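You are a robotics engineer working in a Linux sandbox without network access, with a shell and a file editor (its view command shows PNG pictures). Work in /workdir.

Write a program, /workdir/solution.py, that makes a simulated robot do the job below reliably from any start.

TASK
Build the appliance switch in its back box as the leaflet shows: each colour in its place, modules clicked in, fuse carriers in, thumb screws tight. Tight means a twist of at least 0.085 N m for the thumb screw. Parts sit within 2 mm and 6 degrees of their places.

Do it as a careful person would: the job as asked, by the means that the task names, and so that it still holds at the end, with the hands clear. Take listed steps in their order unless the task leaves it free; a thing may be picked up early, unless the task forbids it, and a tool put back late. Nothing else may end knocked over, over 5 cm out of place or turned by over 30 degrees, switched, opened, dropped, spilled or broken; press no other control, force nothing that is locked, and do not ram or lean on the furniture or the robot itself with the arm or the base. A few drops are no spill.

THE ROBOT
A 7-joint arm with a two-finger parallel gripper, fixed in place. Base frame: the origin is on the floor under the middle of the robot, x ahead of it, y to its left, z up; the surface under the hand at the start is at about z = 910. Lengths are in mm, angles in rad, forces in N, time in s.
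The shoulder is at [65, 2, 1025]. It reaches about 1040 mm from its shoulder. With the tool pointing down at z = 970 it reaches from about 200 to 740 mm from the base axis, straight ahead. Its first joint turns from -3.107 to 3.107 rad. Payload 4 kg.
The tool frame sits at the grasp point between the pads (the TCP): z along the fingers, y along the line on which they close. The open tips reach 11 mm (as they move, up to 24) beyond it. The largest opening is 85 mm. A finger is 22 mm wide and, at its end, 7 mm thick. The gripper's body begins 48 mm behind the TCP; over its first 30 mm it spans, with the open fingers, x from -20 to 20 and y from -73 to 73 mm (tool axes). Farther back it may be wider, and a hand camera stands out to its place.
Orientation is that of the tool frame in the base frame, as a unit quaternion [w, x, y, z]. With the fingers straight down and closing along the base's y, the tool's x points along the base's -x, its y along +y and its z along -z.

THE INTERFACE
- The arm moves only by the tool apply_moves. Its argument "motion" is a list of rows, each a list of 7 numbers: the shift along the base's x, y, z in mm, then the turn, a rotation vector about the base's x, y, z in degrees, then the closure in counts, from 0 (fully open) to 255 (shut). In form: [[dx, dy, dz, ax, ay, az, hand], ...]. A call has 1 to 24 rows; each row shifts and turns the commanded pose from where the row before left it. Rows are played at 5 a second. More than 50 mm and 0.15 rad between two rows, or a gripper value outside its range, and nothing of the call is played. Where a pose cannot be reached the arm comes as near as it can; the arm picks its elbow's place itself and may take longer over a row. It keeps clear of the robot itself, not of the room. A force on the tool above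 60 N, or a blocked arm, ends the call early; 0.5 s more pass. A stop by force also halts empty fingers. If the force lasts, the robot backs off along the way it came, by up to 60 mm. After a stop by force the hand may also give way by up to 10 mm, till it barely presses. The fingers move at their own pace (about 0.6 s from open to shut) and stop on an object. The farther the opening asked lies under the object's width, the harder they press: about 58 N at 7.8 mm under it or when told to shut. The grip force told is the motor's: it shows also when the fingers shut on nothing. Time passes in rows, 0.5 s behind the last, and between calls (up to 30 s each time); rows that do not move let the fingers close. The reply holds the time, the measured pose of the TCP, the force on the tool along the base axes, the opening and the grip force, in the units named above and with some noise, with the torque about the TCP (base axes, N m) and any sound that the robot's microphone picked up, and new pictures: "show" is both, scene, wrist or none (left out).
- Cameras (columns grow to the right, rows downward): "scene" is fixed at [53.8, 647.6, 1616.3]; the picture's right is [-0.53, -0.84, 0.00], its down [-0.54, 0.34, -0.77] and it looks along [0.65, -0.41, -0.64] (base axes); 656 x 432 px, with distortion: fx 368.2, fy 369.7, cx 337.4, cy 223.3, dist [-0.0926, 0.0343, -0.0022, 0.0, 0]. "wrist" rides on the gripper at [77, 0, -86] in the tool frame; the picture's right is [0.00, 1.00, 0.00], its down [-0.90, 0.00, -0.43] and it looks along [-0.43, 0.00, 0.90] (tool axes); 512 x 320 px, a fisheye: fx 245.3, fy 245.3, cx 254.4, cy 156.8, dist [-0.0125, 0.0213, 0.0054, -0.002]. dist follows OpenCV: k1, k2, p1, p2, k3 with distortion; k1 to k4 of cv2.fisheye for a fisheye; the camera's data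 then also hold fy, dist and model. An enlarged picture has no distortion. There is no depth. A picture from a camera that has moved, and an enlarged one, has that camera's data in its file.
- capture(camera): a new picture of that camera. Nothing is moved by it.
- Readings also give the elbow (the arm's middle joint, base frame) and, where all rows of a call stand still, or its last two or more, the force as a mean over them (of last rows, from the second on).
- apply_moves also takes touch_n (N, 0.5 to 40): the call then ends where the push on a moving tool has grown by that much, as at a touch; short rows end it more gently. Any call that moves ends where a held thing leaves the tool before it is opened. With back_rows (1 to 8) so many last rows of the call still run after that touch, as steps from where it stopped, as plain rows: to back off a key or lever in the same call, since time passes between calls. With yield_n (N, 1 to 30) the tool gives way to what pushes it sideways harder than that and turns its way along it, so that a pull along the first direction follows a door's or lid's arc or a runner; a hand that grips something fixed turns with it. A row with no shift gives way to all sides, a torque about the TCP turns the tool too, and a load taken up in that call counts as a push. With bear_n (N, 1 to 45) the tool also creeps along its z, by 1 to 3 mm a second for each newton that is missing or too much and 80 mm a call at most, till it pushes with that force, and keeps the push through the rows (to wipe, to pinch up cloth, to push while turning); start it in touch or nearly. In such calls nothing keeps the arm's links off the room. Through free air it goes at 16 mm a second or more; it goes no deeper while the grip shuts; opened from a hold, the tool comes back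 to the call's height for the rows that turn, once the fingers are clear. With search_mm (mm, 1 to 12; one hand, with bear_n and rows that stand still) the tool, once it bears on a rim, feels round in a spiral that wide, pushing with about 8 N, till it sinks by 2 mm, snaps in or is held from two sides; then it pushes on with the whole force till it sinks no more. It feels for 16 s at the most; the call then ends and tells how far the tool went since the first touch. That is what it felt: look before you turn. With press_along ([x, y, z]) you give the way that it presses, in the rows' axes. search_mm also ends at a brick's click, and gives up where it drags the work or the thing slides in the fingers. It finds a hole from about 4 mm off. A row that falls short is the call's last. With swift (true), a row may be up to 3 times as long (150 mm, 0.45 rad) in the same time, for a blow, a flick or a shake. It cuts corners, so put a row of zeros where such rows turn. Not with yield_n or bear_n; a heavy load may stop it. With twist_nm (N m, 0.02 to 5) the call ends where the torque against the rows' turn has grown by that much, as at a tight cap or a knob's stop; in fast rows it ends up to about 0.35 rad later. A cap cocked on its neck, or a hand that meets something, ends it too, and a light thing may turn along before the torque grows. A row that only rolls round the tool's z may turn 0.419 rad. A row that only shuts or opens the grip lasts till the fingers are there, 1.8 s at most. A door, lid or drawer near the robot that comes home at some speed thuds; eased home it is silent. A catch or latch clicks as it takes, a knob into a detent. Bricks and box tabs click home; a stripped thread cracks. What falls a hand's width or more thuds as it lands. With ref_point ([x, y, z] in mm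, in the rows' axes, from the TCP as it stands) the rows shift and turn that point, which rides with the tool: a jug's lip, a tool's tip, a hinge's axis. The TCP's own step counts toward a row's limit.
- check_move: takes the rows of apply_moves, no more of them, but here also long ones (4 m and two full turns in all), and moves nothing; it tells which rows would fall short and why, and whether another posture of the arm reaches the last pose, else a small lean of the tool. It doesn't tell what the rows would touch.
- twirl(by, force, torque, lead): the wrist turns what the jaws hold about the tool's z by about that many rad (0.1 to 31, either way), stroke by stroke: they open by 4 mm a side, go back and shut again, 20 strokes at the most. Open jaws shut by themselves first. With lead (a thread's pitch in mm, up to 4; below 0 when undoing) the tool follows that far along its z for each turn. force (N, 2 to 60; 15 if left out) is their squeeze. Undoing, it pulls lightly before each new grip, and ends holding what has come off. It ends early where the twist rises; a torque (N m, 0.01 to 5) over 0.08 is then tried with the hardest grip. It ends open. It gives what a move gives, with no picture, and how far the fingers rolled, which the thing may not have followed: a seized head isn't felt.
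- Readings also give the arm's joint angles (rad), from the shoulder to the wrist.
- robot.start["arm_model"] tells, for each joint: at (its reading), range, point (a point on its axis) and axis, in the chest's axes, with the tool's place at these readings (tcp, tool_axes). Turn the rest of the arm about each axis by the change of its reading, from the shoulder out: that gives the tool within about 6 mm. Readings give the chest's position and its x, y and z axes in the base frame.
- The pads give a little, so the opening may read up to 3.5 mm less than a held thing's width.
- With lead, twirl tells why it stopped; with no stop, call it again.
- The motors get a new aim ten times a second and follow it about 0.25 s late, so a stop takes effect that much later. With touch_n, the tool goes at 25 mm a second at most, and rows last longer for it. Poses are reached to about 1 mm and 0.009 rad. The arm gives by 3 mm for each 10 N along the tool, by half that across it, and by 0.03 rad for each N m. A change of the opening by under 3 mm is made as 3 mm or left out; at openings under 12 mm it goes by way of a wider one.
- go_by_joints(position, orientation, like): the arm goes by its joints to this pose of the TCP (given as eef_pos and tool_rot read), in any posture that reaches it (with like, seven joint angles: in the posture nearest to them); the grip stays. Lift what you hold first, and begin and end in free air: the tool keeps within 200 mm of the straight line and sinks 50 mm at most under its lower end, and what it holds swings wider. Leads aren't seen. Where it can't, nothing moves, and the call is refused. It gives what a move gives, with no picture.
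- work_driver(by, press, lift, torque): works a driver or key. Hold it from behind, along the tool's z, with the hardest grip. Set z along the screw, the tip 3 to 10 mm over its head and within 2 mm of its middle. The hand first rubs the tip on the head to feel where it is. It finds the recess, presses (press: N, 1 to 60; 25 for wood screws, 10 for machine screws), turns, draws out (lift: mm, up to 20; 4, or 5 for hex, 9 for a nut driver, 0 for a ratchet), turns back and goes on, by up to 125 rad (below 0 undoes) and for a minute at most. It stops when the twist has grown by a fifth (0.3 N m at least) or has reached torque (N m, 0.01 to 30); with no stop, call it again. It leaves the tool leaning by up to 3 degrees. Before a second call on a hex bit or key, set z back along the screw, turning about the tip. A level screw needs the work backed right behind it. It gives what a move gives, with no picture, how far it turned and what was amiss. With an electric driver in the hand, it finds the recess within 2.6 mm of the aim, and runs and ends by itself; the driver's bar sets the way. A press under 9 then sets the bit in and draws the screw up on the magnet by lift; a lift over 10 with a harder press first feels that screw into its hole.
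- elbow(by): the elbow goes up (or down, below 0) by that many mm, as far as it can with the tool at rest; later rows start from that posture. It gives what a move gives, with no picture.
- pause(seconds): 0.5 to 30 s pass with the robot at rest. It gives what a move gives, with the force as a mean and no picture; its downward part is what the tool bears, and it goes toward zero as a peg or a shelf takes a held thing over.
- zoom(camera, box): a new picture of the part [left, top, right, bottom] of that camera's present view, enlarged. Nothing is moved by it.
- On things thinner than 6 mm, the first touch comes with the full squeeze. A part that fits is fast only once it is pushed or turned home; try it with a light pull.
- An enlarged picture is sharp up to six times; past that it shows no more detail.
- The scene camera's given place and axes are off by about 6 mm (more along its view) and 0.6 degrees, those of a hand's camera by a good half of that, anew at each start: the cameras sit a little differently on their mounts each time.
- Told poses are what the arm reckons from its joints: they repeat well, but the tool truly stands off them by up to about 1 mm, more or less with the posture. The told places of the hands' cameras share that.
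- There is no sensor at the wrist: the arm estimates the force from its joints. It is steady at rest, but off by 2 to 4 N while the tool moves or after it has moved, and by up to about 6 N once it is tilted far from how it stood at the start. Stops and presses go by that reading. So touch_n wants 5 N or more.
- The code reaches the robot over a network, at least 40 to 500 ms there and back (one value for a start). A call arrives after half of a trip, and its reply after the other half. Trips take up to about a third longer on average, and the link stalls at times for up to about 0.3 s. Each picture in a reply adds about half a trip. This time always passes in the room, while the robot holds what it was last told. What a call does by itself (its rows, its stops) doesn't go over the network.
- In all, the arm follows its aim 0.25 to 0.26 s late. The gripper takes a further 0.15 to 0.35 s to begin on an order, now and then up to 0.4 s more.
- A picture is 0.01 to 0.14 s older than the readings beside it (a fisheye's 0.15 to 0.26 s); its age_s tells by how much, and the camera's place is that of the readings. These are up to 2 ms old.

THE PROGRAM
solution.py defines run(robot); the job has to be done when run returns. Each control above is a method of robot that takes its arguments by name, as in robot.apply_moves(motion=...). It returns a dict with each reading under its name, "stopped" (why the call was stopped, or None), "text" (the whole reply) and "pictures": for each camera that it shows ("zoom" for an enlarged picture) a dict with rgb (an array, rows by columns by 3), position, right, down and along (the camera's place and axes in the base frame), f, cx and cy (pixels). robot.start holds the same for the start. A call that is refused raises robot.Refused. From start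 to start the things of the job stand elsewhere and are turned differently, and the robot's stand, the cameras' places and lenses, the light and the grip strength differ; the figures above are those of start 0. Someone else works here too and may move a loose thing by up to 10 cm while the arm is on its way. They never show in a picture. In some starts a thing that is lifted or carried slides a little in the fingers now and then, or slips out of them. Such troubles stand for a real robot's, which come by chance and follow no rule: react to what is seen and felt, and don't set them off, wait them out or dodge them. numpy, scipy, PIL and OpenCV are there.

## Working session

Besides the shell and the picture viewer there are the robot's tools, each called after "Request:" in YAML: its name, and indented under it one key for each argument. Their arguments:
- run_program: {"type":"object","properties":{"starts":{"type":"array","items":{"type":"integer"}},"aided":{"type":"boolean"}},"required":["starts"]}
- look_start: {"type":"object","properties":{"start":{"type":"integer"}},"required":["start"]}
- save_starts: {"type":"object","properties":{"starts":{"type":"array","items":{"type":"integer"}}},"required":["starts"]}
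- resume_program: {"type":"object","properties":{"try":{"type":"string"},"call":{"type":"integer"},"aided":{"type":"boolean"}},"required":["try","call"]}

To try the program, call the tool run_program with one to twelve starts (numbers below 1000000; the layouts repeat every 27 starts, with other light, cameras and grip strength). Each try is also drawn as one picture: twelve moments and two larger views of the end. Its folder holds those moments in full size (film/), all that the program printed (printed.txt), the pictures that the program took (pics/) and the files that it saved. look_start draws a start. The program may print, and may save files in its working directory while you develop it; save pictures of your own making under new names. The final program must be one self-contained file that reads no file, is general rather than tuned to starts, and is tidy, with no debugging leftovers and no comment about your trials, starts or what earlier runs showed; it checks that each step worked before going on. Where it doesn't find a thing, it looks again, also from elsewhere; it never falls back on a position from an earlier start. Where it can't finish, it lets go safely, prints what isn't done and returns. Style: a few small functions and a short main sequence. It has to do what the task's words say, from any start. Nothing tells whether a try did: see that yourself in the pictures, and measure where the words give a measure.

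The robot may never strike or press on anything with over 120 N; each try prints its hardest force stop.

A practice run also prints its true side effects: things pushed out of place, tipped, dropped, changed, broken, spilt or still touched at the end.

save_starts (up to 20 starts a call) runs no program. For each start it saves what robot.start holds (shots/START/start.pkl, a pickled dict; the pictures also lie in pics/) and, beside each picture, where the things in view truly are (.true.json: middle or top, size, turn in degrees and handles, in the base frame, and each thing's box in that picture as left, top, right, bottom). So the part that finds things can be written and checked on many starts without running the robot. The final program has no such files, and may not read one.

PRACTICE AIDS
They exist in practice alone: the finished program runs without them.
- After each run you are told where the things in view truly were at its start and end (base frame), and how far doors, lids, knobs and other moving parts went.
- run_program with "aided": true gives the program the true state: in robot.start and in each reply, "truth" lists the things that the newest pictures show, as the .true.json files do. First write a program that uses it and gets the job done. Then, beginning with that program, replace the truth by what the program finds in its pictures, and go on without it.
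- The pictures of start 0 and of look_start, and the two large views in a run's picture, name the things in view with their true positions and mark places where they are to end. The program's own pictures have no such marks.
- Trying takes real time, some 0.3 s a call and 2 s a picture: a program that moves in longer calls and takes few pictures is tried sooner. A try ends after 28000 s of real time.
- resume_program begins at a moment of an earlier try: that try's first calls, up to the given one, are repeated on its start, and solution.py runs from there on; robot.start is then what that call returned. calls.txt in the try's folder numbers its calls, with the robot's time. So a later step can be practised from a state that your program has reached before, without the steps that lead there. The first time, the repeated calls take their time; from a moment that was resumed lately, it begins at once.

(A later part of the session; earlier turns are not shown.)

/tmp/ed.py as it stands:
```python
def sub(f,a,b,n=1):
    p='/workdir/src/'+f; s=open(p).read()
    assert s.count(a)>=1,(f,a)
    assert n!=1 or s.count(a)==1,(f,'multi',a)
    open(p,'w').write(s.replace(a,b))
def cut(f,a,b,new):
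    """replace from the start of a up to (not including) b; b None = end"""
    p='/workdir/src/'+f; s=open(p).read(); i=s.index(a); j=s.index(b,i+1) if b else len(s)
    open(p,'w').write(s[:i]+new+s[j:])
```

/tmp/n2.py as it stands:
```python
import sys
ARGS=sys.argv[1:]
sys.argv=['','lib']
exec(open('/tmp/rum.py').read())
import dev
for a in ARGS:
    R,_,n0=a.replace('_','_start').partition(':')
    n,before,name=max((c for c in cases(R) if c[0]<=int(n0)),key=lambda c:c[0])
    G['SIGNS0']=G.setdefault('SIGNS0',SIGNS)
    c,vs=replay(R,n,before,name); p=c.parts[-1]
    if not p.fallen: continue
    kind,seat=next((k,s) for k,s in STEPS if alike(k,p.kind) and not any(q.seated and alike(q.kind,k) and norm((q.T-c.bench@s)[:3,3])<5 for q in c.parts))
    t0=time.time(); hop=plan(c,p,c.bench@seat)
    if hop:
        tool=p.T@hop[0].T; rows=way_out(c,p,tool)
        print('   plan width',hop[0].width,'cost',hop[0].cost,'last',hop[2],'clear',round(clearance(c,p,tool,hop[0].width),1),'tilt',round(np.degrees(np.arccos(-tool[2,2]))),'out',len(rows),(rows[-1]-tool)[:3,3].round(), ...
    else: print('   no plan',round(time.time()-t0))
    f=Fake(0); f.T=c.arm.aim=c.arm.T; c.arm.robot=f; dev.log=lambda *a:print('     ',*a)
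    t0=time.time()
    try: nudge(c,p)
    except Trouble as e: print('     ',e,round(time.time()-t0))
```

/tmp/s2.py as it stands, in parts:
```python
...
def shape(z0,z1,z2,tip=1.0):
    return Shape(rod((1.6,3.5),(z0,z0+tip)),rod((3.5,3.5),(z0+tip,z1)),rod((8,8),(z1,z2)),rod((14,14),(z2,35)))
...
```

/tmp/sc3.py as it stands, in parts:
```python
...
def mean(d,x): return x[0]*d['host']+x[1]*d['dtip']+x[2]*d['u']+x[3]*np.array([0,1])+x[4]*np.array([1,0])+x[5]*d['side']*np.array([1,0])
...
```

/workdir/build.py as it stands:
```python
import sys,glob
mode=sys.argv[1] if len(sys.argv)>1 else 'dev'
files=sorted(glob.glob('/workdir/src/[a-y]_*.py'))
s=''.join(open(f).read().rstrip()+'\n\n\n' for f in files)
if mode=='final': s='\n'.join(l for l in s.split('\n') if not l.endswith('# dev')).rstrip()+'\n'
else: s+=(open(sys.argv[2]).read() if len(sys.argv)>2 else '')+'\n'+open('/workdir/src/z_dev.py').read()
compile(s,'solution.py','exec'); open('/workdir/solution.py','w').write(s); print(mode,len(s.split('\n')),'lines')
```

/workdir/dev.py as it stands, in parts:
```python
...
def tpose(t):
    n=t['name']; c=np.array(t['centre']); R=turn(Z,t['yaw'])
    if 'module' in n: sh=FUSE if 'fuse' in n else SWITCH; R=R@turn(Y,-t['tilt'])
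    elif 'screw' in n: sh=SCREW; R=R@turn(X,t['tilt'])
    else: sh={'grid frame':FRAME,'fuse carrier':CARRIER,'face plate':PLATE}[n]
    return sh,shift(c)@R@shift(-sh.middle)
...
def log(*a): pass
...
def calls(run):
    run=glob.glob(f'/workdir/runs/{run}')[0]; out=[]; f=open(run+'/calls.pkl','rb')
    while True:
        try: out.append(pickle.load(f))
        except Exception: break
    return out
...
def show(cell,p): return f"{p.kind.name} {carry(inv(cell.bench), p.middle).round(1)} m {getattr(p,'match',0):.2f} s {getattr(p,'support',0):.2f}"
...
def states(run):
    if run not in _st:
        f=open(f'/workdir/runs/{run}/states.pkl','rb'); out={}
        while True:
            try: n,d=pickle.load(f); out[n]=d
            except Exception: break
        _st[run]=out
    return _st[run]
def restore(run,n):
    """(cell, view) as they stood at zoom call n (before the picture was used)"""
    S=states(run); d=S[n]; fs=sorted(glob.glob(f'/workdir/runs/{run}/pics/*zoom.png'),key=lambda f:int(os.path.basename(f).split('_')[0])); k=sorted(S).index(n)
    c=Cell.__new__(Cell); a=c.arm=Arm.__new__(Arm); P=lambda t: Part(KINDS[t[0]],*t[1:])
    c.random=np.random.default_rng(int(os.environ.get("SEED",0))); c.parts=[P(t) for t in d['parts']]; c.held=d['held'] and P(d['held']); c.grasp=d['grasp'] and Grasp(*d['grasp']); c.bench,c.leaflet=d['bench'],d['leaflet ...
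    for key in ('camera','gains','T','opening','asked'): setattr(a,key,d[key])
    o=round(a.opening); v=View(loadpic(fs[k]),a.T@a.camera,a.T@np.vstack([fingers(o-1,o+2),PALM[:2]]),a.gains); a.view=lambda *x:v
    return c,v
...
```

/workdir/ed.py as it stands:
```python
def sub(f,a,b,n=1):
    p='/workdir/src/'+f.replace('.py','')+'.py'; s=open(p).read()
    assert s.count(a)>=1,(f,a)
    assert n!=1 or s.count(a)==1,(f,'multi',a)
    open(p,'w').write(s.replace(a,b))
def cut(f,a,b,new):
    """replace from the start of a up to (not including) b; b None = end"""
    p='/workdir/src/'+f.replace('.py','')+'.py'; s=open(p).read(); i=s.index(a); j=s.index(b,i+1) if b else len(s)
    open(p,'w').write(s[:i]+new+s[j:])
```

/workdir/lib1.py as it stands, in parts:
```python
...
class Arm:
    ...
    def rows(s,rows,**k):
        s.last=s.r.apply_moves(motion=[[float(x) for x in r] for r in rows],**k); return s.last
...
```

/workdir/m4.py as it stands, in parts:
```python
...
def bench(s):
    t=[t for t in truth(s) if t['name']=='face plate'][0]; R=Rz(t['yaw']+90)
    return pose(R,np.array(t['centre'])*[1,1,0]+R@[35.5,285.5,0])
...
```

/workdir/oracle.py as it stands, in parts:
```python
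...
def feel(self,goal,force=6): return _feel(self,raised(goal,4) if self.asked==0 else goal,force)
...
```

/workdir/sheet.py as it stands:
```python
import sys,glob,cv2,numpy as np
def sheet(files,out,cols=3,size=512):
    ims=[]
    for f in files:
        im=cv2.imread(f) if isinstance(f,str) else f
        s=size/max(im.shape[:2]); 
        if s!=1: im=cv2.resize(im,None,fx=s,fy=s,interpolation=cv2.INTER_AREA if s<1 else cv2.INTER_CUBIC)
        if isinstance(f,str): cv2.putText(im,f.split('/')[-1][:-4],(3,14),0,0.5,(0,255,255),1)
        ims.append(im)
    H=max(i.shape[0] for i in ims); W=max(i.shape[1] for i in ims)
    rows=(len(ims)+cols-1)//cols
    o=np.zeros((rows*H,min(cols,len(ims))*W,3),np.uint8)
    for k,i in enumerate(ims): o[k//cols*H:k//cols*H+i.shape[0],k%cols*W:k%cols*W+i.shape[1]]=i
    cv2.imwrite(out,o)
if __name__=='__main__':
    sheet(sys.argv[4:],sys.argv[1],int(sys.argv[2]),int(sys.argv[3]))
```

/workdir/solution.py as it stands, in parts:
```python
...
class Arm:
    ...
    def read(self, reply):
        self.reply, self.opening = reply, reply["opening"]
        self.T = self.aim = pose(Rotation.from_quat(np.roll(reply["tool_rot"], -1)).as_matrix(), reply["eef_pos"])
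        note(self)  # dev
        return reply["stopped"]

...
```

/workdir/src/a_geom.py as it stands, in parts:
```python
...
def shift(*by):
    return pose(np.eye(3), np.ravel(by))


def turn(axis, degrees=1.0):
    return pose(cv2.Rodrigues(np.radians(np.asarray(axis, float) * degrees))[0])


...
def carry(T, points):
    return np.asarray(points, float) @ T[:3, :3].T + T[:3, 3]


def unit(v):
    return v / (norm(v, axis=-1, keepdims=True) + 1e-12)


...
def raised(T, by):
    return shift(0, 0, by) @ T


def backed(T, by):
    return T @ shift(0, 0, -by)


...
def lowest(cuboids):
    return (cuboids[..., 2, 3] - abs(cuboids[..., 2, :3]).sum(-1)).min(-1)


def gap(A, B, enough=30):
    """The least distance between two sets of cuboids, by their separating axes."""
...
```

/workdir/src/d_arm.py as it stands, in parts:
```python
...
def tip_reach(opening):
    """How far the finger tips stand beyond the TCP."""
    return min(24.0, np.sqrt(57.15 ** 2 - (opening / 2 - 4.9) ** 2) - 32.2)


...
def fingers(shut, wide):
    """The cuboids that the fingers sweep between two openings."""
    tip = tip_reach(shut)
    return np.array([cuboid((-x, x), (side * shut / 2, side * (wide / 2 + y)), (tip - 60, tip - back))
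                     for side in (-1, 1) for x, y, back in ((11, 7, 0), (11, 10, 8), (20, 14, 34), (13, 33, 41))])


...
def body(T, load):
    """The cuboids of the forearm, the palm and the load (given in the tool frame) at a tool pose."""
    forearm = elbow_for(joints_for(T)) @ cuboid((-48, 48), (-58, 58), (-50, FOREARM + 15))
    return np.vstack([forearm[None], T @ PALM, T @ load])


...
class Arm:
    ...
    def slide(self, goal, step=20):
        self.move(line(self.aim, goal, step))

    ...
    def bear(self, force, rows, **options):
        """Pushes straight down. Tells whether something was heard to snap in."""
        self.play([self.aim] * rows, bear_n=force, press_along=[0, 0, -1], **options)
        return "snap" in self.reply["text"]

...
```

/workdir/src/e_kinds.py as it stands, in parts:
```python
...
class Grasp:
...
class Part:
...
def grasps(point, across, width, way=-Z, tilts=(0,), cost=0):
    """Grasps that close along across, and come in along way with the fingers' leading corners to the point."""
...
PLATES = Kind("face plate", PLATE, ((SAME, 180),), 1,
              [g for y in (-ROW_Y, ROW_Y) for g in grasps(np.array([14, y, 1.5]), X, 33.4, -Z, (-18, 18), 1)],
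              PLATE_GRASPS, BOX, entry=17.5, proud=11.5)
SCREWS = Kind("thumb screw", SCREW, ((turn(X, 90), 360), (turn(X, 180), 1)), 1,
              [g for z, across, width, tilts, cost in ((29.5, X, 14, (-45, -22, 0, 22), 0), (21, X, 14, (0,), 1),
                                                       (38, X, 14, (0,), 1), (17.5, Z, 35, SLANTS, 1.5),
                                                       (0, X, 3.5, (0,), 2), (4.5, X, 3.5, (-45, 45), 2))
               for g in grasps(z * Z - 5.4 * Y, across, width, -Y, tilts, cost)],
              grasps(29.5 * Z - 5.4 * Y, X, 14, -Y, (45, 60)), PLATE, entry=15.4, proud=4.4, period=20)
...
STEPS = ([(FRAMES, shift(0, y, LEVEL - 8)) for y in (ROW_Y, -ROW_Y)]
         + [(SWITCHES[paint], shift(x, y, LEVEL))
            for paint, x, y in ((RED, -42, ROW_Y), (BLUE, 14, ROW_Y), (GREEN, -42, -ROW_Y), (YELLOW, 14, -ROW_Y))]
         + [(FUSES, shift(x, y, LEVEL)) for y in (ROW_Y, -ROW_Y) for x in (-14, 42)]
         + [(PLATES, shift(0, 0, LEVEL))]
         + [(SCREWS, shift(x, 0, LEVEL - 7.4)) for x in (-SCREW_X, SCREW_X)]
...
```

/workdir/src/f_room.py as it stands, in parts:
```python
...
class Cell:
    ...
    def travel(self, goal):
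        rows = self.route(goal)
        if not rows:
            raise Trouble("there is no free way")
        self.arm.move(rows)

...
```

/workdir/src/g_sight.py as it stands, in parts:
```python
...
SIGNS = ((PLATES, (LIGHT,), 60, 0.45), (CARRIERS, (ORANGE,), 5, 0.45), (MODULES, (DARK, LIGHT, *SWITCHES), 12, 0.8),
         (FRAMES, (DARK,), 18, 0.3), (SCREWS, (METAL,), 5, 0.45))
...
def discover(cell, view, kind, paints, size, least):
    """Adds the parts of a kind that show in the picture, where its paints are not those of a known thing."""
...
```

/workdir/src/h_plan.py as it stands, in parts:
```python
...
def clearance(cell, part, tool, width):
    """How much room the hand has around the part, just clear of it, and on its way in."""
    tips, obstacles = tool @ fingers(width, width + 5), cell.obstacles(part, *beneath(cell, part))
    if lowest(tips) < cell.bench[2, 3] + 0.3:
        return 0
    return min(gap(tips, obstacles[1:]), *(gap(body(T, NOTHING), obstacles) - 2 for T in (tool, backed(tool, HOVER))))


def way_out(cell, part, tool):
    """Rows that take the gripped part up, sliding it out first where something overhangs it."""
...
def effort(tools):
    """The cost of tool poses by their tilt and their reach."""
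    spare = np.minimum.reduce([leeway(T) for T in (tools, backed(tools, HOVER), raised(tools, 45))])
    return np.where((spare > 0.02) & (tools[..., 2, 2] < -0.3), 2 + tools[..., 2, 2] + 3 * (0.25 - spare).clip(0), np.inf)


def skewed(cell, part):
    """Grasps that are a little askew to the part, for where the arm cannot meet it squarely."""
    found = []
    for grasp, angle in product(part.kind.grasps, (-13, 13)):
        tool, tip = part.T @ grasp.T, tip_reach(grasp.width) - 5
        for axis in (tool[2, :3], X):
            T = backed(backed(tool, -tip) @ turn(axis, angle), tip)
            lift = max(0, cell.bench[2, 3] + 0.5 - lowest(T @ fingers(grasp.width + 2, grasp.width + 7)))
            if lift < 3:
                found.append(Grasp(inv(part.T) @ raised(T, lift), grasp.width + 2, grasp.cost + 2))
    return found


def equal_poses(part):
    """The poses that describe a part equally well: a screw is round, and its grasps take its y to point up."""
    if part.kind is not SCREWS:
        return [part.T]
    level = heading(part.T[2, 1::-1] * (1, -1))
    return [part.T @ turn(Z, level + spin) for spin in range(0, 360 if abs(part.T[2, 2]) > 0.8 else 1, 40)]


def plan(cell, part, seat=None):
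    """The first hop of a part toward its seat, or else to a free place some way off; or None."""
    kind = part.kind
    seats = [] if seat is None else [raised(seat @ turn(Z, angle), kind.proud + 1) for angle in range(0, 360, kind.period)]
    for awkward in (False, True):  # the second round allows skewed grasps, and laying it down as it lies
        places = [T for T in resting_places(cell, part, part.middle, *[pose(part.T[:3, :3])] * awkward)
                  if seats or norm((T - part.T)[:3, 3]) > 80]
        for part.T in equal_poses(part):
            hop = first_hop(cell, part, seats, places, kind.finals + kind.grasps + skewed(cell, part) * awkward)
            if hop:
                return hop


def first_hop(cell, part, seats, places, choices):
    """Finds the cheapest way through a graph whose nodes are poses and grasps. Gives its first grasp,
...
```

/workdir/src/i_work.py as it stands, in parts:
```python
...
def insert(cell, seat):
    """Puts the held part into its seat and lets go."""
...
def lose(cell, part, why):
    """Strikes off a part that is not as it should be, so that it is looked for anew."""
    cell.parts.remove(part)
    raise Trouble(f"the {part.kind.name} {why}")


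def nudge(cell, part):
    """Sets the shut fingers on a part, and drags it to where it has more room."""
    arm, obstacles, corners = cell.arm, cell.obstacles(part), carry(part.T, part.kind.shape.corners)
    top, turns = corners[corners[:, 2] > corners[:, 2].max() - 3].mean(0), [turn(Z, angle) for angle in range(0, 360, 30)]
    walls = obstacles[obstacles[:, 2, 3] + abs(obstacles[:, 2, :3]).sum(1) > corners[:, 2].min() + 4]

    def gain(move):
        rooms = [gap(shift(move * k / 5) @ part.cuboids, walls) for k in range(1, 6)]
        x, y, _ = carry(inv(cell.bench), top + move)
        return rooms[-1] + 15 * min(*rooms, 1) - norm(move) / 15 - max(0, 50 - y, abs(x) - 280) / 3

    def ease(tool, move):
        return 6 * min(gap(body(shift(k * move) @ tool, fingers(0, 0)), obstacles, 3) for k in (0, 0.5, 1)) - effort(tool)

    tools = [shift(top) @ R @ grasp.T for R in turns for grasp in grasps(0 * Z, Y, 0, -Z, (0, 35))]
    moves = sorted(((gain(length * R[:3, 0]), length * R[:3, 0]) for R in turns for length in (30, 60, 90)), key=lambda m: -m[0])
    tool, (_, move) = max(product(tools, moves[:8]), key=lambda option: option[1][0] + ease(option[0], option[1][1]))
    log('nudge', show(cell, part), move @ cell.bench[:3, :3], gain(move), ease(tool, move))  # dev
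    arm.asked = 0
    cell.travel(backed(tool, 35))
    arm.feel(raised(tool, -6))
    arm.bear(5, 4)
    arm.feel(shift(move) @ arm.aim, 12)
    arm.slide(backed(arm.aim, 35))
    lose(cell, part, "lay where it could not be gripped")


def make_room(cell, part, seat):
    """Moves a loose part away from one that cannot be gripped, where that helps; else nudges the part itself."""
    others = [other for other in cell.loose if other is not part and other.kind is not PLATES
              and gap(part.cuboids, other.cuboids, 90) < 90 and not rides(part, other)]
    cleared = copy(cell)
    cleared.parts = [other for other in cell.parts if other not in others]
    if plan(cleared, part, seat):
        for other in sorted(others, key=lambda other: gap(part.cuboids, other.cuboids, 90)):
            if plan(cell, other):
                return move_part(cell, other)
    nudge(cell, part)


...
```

View /workdir/v/a.png

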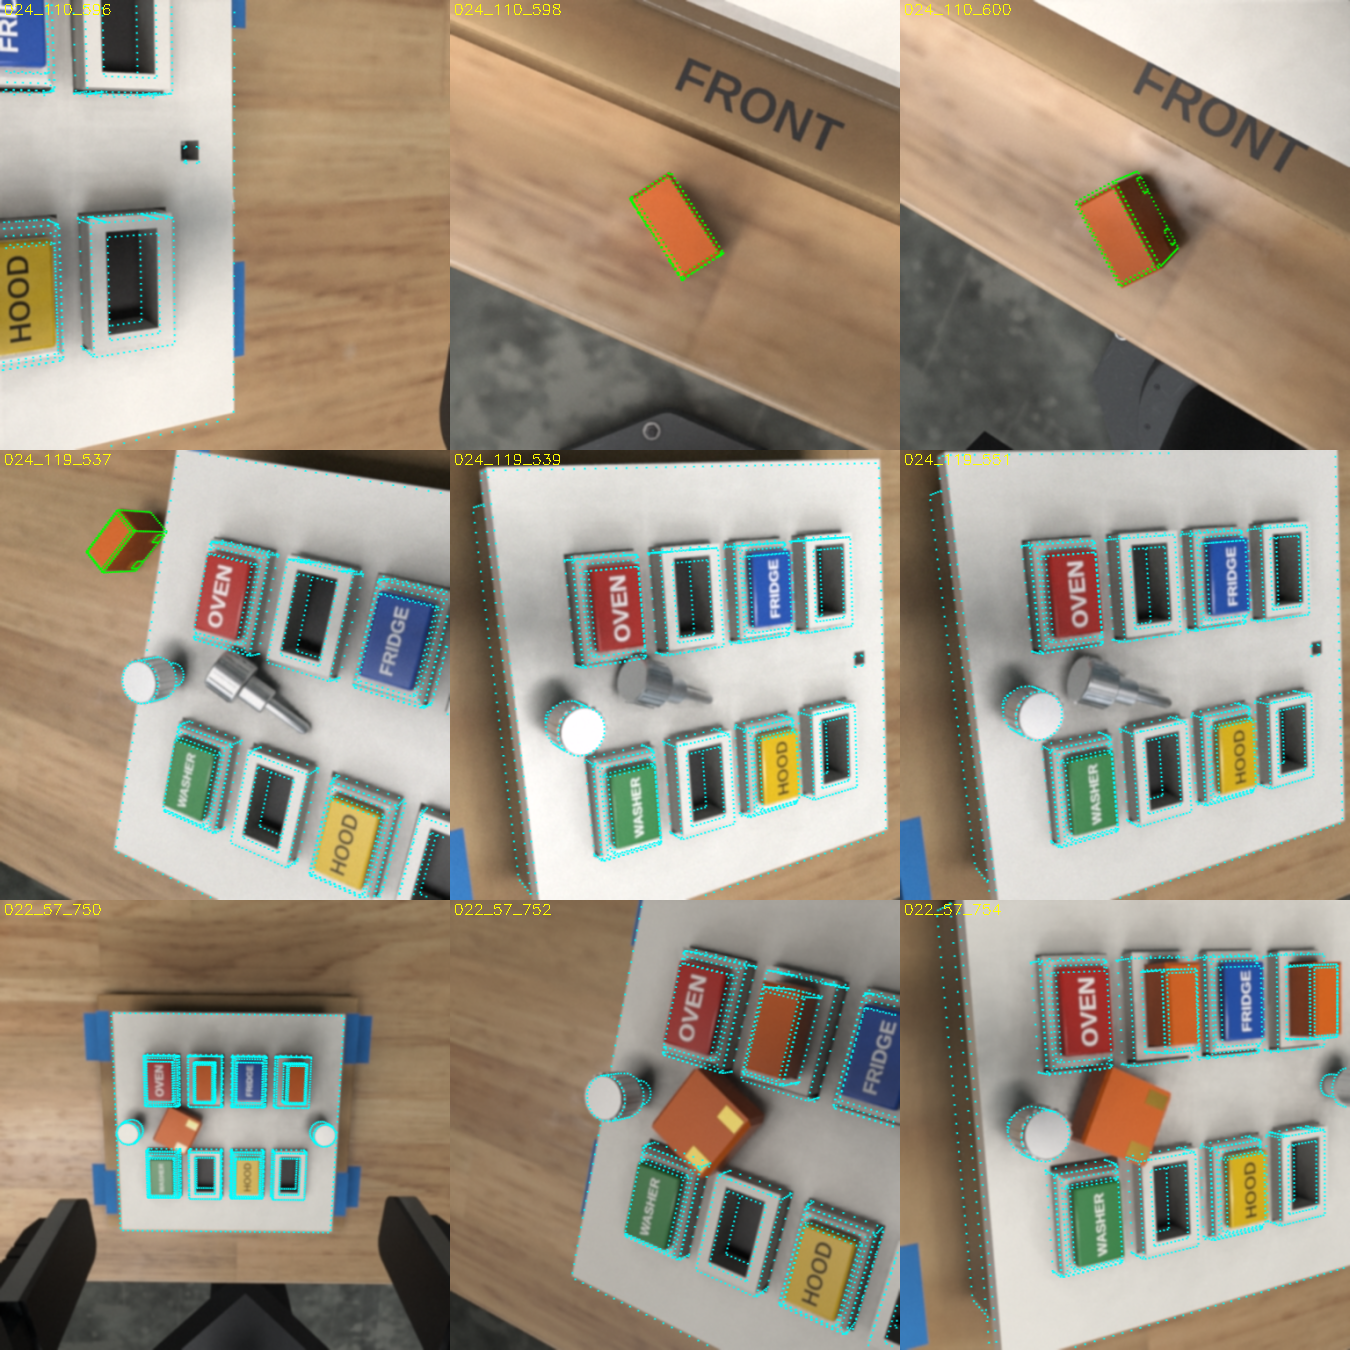

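```bash
cd /workdir && cat > /tmp/e6.py <<'E'
from ed import *
cut('h_plan','def skewed(cell, part):','def equal_poses','''def skewed(cell, part):
    """The best free grasps that are a little askew, aside or shallow, for where the hand cannot meet a part squarely."""
    found, skews = [], ((0, 0), (-13, 0), (13, 0), (0, -13), (0, 13))
    for grasp, (spin, tilt), aside, back in product(part.kind.grasps, skews, (0, -6, 6), (0, 2)):
        tool, tip, width = part.T @ grasp.T, tip_reach(grasp.width) - 5, grasp.width + 2 * bool(spin or tilt)
        T = backed(tool @ shift(aside, 0, tip - back) @ turn(tool[2, :3] * spin + X * tilt), tip)
        lift = max(0, cell.bench[2, 3] + 0.5 - lowest(T @ fingers(width, width + 5)))
        if lift + back < 3 and T[2, 2] < -0.3 and clearance(cell, part, raised(T, lift), width) > 0.7:
            cost = grasp.cost + 2 + np.count_nonzero((spin, tilt, aside, back))
            found.append(Grasp(inv(part.T) @ raised(T, lift), width, cost))
    return sorted(found, key=lambda grasp: grasp.cost + effort(part.T @ grasp.T))[:80]


''')
sub('h_plan','''            hop = first_hop(cell, part, seats, places, kind.finals + kind.grasps + skewed(cell, part) * awkward)
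''','''            hop = first_hop(cell, part, seats, places, kind.finals + kind.grasps + (skewed(cell, part) if awkward else []))
''')
E
cat ed.py; ./rx /tmp/e6.py; ./rx /tmp/n2.py 024_119:539 024_119:551 022_57:754 2>&1 | tail -20; grep "fallen" runs/024_start110/log.txt | cut -c1-150; python3 - <<'E'
import sys; sys.path.insert(0,'/workdir')
from dev import *
C=calls('024_start110'); S=states('024_start110'); b=S[596]['bench']; last=None
for n,_,_,r in C:
    for t in r.get('truth') or []:
        if 'screw' in t['name'] and n>540:
            s=(carry(inv(b),t['centre']).round().tolist(),t['tilt'],t['yaw'])
            if s!=last: print(n,s)
            last=s
E
```

```text
def sub(f,a,b,n=1):
    p='/workdir/src/'+f.replace('.py','')+'.py'; s=open(p).read()
    assert s.count(a)>=1,(f,a)
    assert n!=1 or s.count(a)==1,(f,'multi',a)
    open(p,'w').write(s.replace(a,b))
def cut(f,a,b,new):
    """replace from the start of a up to (not including) b; b None = end"""
    p='/workdir/src/'+f.replace('.py','')+'.py'; s=open(p).read(); i=s.index(a); j=s.index(b,i+1) if b else len(s)
    open(p,'w').write(s[:i]+new+s[j:])
start119:535 thumb screw seed [-30.  11.  57.] sup [53] [0.45, 0.65, 0.65] [0.65] truth [-25.   3.  63.] tilt 78 thumb screw err 1.2 tilt 78 cpu 15
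   plan width 14 cost 4 last False clear 1.5 tilt 10 out 5 [ 0.  0. 45.] sure True 2
      nudge thumb screw [-23.7   3.7  63.8] m 0.00 s 0.00 [30.    0.15 -0.  ] -51.588164693692484 17.0
      the thumb screw lay where it could not be gripped 0
start119:547 thumb screw seed [-32.   7.  57.] sup [60] [0.58, 0.66, 0.66] [0.66] truth [-28.  -1.  65.] tilt 89 thumb screw err 1.3 tilt 88 cpu 14
   plan width 5.5 cost 6 last False clear 1.8 tilt 48 out 5 [ 0.  0. 45.] sure True 2
      nudge thumb screw [-26.2  -0.8  65.1] m 0.00 s 0.00 [30.    0.15 -0.  ] -0.3322347451895933 17.0
      the thumb screw lay where it could not be gripped 1
start57:750 fuse carrier seed [-35.  -1.  57.] sup [50] [0.63, 0.63, 0.63] [0.63] truth [-31.   0.  64.] tilt 90 fuse carrier err 0.5 tilt 88 cpu 24
   plan width 24 cost 4.5 last False clear 1.7 tilt 19 out 5 [ 0.  0. 45.] sure True 12
      nudge fuse carrier [-31.4   0.6  64.6] m 0.00 s 0.00 [-63.31  63.97   0.  ] -90.24344271002468 17.0
      the fuse carrier lay where it could not be gripped 1
[402 825s]   fallen face plate [ 0.4  1.5 52.9] up [-0.  0.  1.] m 0.00 s 0.00  | face p err [1.  0.6 0.1]
[488 1044s]   fallen thumb screw [-42.6  -5.3  63.5] up [-0.  1.  0.] m 0.00 s 0.00  | thumb  err [125.9 298.6  57.7]
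[596 1440s]   fallen thumb screw [82.7 -3.8 22.6] up [-0.1  1.   0.1] m 0.00 s 0.00  | thumb  err [-0.1  0.3 -1.1]
[649 1546s]   fallen thumb screw [82.5 -3.8 22.6] up [-0.2  1.   0.1] m 0.00 s 0.00  | thumb  err [-0.1  0.5 -1.1]
[702 1675s]   fallen thumb screw [80.  -1.2 32.4] up [ 0.6 -0.8 -0.1] m 0.00 s 0.00  | thumb  err [ 2.6 -3.   8.6]
[763 1835s]   fallen thumb screw [80.3 -0.3 34.3] up [-0.5 -0.9 -0.2] m 0.00 s 0.00  | thumb  err [ 3.4 -3.3 10.5]
[820 1976s]   fallen thumb screw [77.4 -3.2 27.4] up [ 0.9 -0.4  0.2] m 0.00 s 0.00  | thumb  err [ 0.6 -0.4  3.6]
[873 2093s]   fallen thumb screw [80.2 -0.8 33.4] up [ 0.6  0.8 -0.1] m 0.00 s 0.00  | thumb  err [ 2.9 -3.2  9.6]
[926 2215s]   fallen thumb screw [80.1 -0.6 33. ] up [-0.7 -0.7 -0.1] m 0.00 s 0.00  | thumb  err [ 3.2 -3.1  9.2]
[983 2352s]   fallen thumb screw [80.9 -0.1 35.2] up [ 0.7 -0.7 -0.2] m 0.00 s 0.00  | thumb  err [ 3.7 -3.9 11.4]
[1036 2467s]   fallen thumb screw [77.5 -3.2 27.3] up [0.8 0.5 0.3] m 0.00 s 0.00  | thumb  err [ 0.5 -0.5  3.5]
[1089 2582s]   fallen thumb screw [77.4 -2.6 29.1] up [ 0.8 -0.5  0.2] m 0.00 s 0.00  | thumb  err [ 1.1 -0.4  5.3]
[1138 2688s]   fallen thumb screw [77.8 -2.2 29.1] up [-0.5  0.9  0.2] m 0.00 s 0.00  | thumb  err [ 1.6 -0.8  5.3]
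[1174 2766s]   fallen thumb screw [77.3 -2.2 28.5] up [0.5 0.8 0.2] m 0.00 s 0.00  | thumb  err [ 1.6 -0.3  4.7]
541 ([256.0, -132.0, 6.0], 90, 95.0)
543 ([256.0, -132.0, 6.0], 90, 94.0)
544 ([255.0, -133.0, 51.0], 90, 94.0)
545 ([160.0, 59.0, 37.0], 90, -3.0)
546 ([160.0, 59.0, 6.0], 90, 0.0)
554 ([160.0, 59.0, 6.0], 90, -1.0)
555 ([160.0, 59.0, 51.0], 90, 0.0)
556 ([84.0, 14.0, 85.0], 30, -60.0)
557 ([83.0, -4.0, 24.0], 90, -85.0)
659 ([77.0, -4.0, 24.0], 90, 95.0)
```

```bash
cd /workdir && cat > /tmp/t4.py <<'E'
from dev import *
import dev
R='024_start110'; C={n:r for n,_,_,r in calls(R)}
for k,dz in ((557,0),(557,-1.1),(659,0)):
    c,v=restore(R,596); t=[t for t in C[k]['truth'] if 'screw' in t['name']][0]
    p=Part(SCREWS,raised(tpose(t)[1],dz),fallen=True,sure=True); c.parts.append(p)
    print(carry(inv(c.bench),p.middle),(inv(c.bench)@p.T)[:3,2],[q.kind.name for q in c.loose])
    t0=time.time(); hop=plan(c,p,c.bench@STEPS[12][1])
    if hop:
        tool=p.T@hop[0].T; rows=way_out(c,p,tool)
        print('   plan width',hop[0].width,'cost',hop[0].cost,'last',hop[2],'clear',round(clearance(c,p,tool,hop[0].width),1),'tilt',round(np.degrees(np.arccos(-tool[2,2]))),'out',len(rows),(rows[-1]-tool)[:3,3].round(),round(time.time()-t0))
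    else:
        print('no plan',len(skewed(c,p)),[(g.width,g.cost,float(effort(p.T@g.T))) for g in skewed(c,p)][:8])
E
./rx /tmp/t4.py
```

```text
[83.   -3.76 23.78] [ 0.08 -1.    0.  ] ['fuse carrier', 'fuse carrier', 'fuse carrier', 'fuse carrier', 'thumb screw']
no plan 0 []
[83.   -3.76 22.68] [ 0.08 -1.    0.  ] ['fuse carrier', 'fuse carrier', 'fuse carrier', 'fuse carrier', 'thumb screw']
no plan 0 []
[77.   -3.73 23.78] [-0.08  1.   -0.  ] ['fuse carrier', 'fuse carrier', 'fuse carrier', 'fuse carrier', 'thumb screw']
no plan 0 []
```

```bash
cd /workdir && cat > /tmp/e7.py <<'E'
from ed import *
cut('h_plan','    found, skews = [], ((0, 0)','    return sorted(found','''    found, skews = [], ((0, 0), (-13, 0), (13, 0), (0, -13), (0, 13))
    for grasp, (spin, tilt), aside in product(part.kind.grasps, skews, (0, -6, 6)):
        tool, tip, width = part.T @ grasp.T, tip_reach(grasp.width) - 5, grasp.width + 2 * bool(spin or tilt)
        T = backed(tool @ shift(aside, 0, tip) @ turn(tool[2, :3] * spin + X * tilt), tip)
        for lift in (0, 1.5, 3):
            if T[2, 2] < -0.3 and clearance(cell, part, raised(T, lift), width) > 1:
                cost = grasp.cost + 2 + lift + np.count_nonzero((spin, tilt, aside))
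                found.append(Grasp(inv(part.T) @ raised(T, lift), width, cost))
                break
''')
E
./rx /tmp/e7.py; ./rx /tmp/t4.py;  ./rx /tmp/n2.py 024_119:539 024_119:551 022_57:754 2>&1 | grep -v "nudge\|lay where"
```

```text
[83.   -3.76 23.78] [ 0.08 -1.    0.  ] ['fuse carrier', 'fuse carrier', 'fuse carrier', 'fuse carrier', 'thumb screw']
   plan width 35 cost 7.5 last False clear 1.5 tilt 18 out 5 [ 0.  0. 45.] 5
[83.   -3.76 22.68] [ 0.08 -1.    0.  ] ['fuse carrier', 'fuse carrier', 'fuse carrier', 'fuse carrier', 'thumb screw']
no plan 0 []
[77.   -3.73 23.78] [-0.08  1.   -0.  ] ['fuse carrier', 'fuse carrier', 'fuse carrier', 'fuse carrier', 'thumb screw']
no plan 0 []
start119:535 thumb screw seed [-30.  11.  57.] sup [53] [0.45, 0.65, 0.65] [0.65] truth [-25.   3.  63.] tilt 78 thumb screw err 1.2 tilt 78 cpu 18
   plan width 14 cost 4.5 last False clear 1.4 tilt 10 out 5 [ 0.  0. 45.] sure True 4
start119:547 thumb screw seed [-32.   7.  57.] sup [60] [0.58, 0.66, 0.66] [0.66] truth [-28.  -1.  65.] tilt 89 thumb screw err 1.3 tilt 88 cpu 17
   plan width 14 cost 6 last False clear 1.4 tilt 20 out 5 [ 0.  0. 45.] sure True 3
start57:750 fuse carrier seed [-35.  -1.  57.] sup [50] [0.63, 0.63, 0.63] [0.63] truth [-31.   0.  64.] tilt 90 fuse carrier err 0.5 tilt 88 cpu 19
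   plan width 24 cost 4.5 last False clear 1.7 tilt 19 out 5 [ 0.  0. 45.] sure True 11
```

```bash
cd /workdir && cat > /tmp/e8.py <<'E'
from ed import *
sub('h_plan','for lift in (0, 1.5, 3):','for lift in (0, 1.5, 3, 4.5):')
cut('i_work','def nudge(cell, part):','def make_room','''def roomward(cell, part):
    """The best few level moves that give a part more room, each with its merit."""
    obstacles, moves = cell.obstacles(part), []
    walls = obstacles[obstacles[:, 2, 3] + abs(obstacles[:, 2, :3]).sum(1) > lowest(part.cuboids) + 4]
    for angle, length in product(range(0, 360, 30), (30, 60, 90)):
        move = length * turn(Z, angle)[:3, 0]
        rooms = [gap(shift(move * k / 5) @ part.cuboids, walls) for k in range(1, 6)]
        x, y, _ = carry(inv(cell.bench), part.middle + move)
        moves.append((move, rooms[-1] + 15 * min(*rooms, 1) - length / 15 - max(0, 50 - y, abs(x) - 280) / 3))
    return sorted(moves, key=lambda move: -move[1])[:8]


def nudge(cell, part):
    """Moves a part to where it has more room with the shut fingers, which push it from behind or drag it by its top."""
    arm, obstacles, corners = cell.arm, cell.obstacles(part), carry(part.T, part.kind.shape.corners)
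    top, options = corners[corners[:, 2] > corners[:, 2].max() - 3].mean(0), []
    for (move, merit), angle, grasp in product(roomward(cell, part), range(0, 360, 30), grasps(0 * Z, Y, 0, -Z, (0, 35))):
        behind = top + (((corners - top) @ unit(move)).min() - 13) * unit(move) - 5 * Z
        for point, drags in ((behind, False), (top, True)):
            tool = shift(point) @ turn(Z, angle) @ grasp.T
            room = min(gap(body(shift(k * move) @ tool, fingers(0, 0)), obstacles, 3) for k in (0, 0.5, 1))
            options.append((merit + 6 * room - 8 * drags - effort(tool) + cell.random.uniform(0, 4), tool, move, drags))
    merit, tool, move, drags = max(options, key=lambda option: option[0])
    log('nudge', show(cell, part), move @ cell.bench[:3, :3], merit, drags)  # dev
    arm.asked = 0
    cell.travel(backed(tool, 35))
    arm.feel(raised(tool, -6 * drags))
    if drags:
        arm.bear(5, 4)
    arm.feel(shift(move) @ arm.aim, 12)
    arm.slide(backed(arm.aim, 35))
    lose(cell, part, "lay where it could not be gripped")


''')
E
./rx /tmp/e8.py; ./rx /tmp/t4.py;  ./rx /tmp/n2.py 024_119:539 024_119:551 022_57:754 2>&1 | grep -v "lay where"
```

```text
[83.   -3.76 23.78] [ 0.08 -1.    0.  ] ['fuse carrier', 'fuse carrier', 'fuse carrier', 'fuse carrier', 'thumb screw']
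   plan width 35 cost 7.5 last False clear 1.5 tilt 18 out 5 [ 0.  0. 45.] 5
[83.   -3.76 22.68] [ 0.08 -1.    0.  ] ['fuse carrier', 'fuse carrier', 'fuse carrier', 'fuse carrier', 'thumb screw']
   plan width 35 cost 9.0 last False clear 1.9 tilt 18 out 5 [ 0.  0. 45.] 5
[77.   -3.73 23.78] [-0.08  1.   -0.  ] ['fuse carrier', 'fuse carrier', 'fuse carrier', 'fuse carrier', 'thumb screw']
no plan 0 []
start119:535 thumb screw seed [-30.  11.  57.] sup [53] [0.45, 0.65, 0.65] [0.65] truth [-25.   3.  63.] tilt 78 thumb screw err 1.2 tilt 78 cpu 14
   plan width 14 cost 4.5 last False clear 1.4 tilt 10 out 5 [ 0.  0. 45.] sure True 3
      nudge thumb screw [-23.7   3.7  63.8] m 0.00 s 0.00 [44.62 78.16 -0.  ] -38.08509049399757 False
start119:547 thumb screw seed [-32.   7.  57.] sup [60] [0.58, 0.66, 0.66] [0.66] truth [-28.  -1.  65.] tilt 89 thumb screw err 1.3 tilt 88 cpu 18
   plan width 14 cost 6 last False clear 1.4 tilt 20 out 5 [ 0.  0. 45.] sure True 4
      nudge thumb screw [-26.2  -0.8  65.1] m 0.00 s 0.00 [30.    0.15 -0.  ] 11.10535483585563 True
start57:750 fuse carrier seed [-35.  -1.  57.] sup [50] [0.63, 0.63, 0.63] [0.63] truth [-31.   0.  64.] tilt 90 fuse carrier err 0.5 tilt 88 cpu 17
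   plan width 24 cost 4.5 last False clear 1.7 tilt 19 out 5 [ 0.  0. 45.] sure True 16
      nudge fuse carrier [-31.4   0.6  64.6] m 0.00 s 0.00 [-63.31  63.97   0.  ] -76.75950020129407 False
```

```bash
cd /workdir && (for s in 0 1 2 3 4 5 6; do python3 oracle.py $s 2>&1 | tail -1 | cut -c1-200; done > /tmp/o1.txt &  for s in 7 8 9 10 11 12 13; do python3 oracle.py $s 2>&1 | tail -1 | cut -c1-200; done > /tmp/o2.txt; wait); cat /tmp/o1.txt /tmp/o2.txt; ls runs | tail -40 | tr '\n' ' '
```

```text
0 None hops 29 sim 701 cpu 27
1 None hops 32 sim 803 cpu 22
2 None hops 32 sim 765 cpu 24
3 None hops 35 sim 807 cpu 35
4 None hops 32 sim 767 cpu 29
5 None hops 32 sim 724 cpu 25
6 None hops 30 sim 668 cpu 17
7 None hops 29 sim 702 cpu 23
8 None hops 34 sim 808 cpu 19
9 None hops 32 sim 771 cpu 26
10 None hops 31 sim 728 cpu 23
11 None hops 36 sim 795 cpu 28
12 None hops 34 sim 802 cpu 30
13 None hops 30 sim 725 cpu 19
021_start35 021_start36 021_start37 021_start38 022_start54 022_start55 022_start56 022_start57 022_start58 022_start59 022_start60 022_start61 022_start62 022_start63 022_start64 022_start65 023_start81 023_start82 023_start83 023_start84 023_start85 023_start86 023_start87 023_start88 023_start89 023_start90 023_start91 023_start93 024_start108 024_start109 024_start110 024_start111 024_start112 024_start113 024_start114 024_start115 024_start116 024_start119 024_start120 024_start121 
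```

```bash
cd /workdir && cat > /tmp/reg2.py <<'E'
from dev import *
import dev
for R in sys.argv[1:]:
    S=states(R); ns=[n for n in sorted(S) if len(S[n]['parts'])>=2]; mx=0; bad=[]
    for n in ns[::2]:
        c,view=restore(R,n)
        if any(p.kind is PLATES and p.seated for p in c.parts) : break
        before=len(c.parts); t0=time.time()
        discover(c,view,*SIGNS[0])
        if len(c.parts)>before: bad.append((n,show(c,c.parts[-1])))
    print(R,len(ns),bad)
E
(./rx /tmp/reg2.py 023_start81 023_start82 023_start83 023_start84 023_start85 023_start86 > /tmp/o1.txt 2>&1 & ./rx /tmp/reg2.py 023_start87 023_start88 023_start89 023_start90 023_start91 023_start93 > /tmp/o2.txt 2>&1; wait); cut -c1-300 /tmp/o1.txt /tmp/o2.txt
```

```text
023_start81 103 []
023_start82 91 []
023_start83 90 []
023_start84 93 []
023_start85 85 []
023_start86 88 []
023_start87 91 []
023_start88 85 []
023_start89 90 []
023_start90 90 []
023_start91 99 []
023_start93 90 []
```

```bash
cd /workdir && python3 build.py dev && grep -c Injector solution.py; rm -rf old/src_025; cp -r src old/src_025; python3 -c "import ast;ast.parse(open('solution.py').read())"; df -h /workdir | tail -1
```

```text
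dev 1762 lines
0
/dev/vda        252G  6.2G   75G   8% /
```

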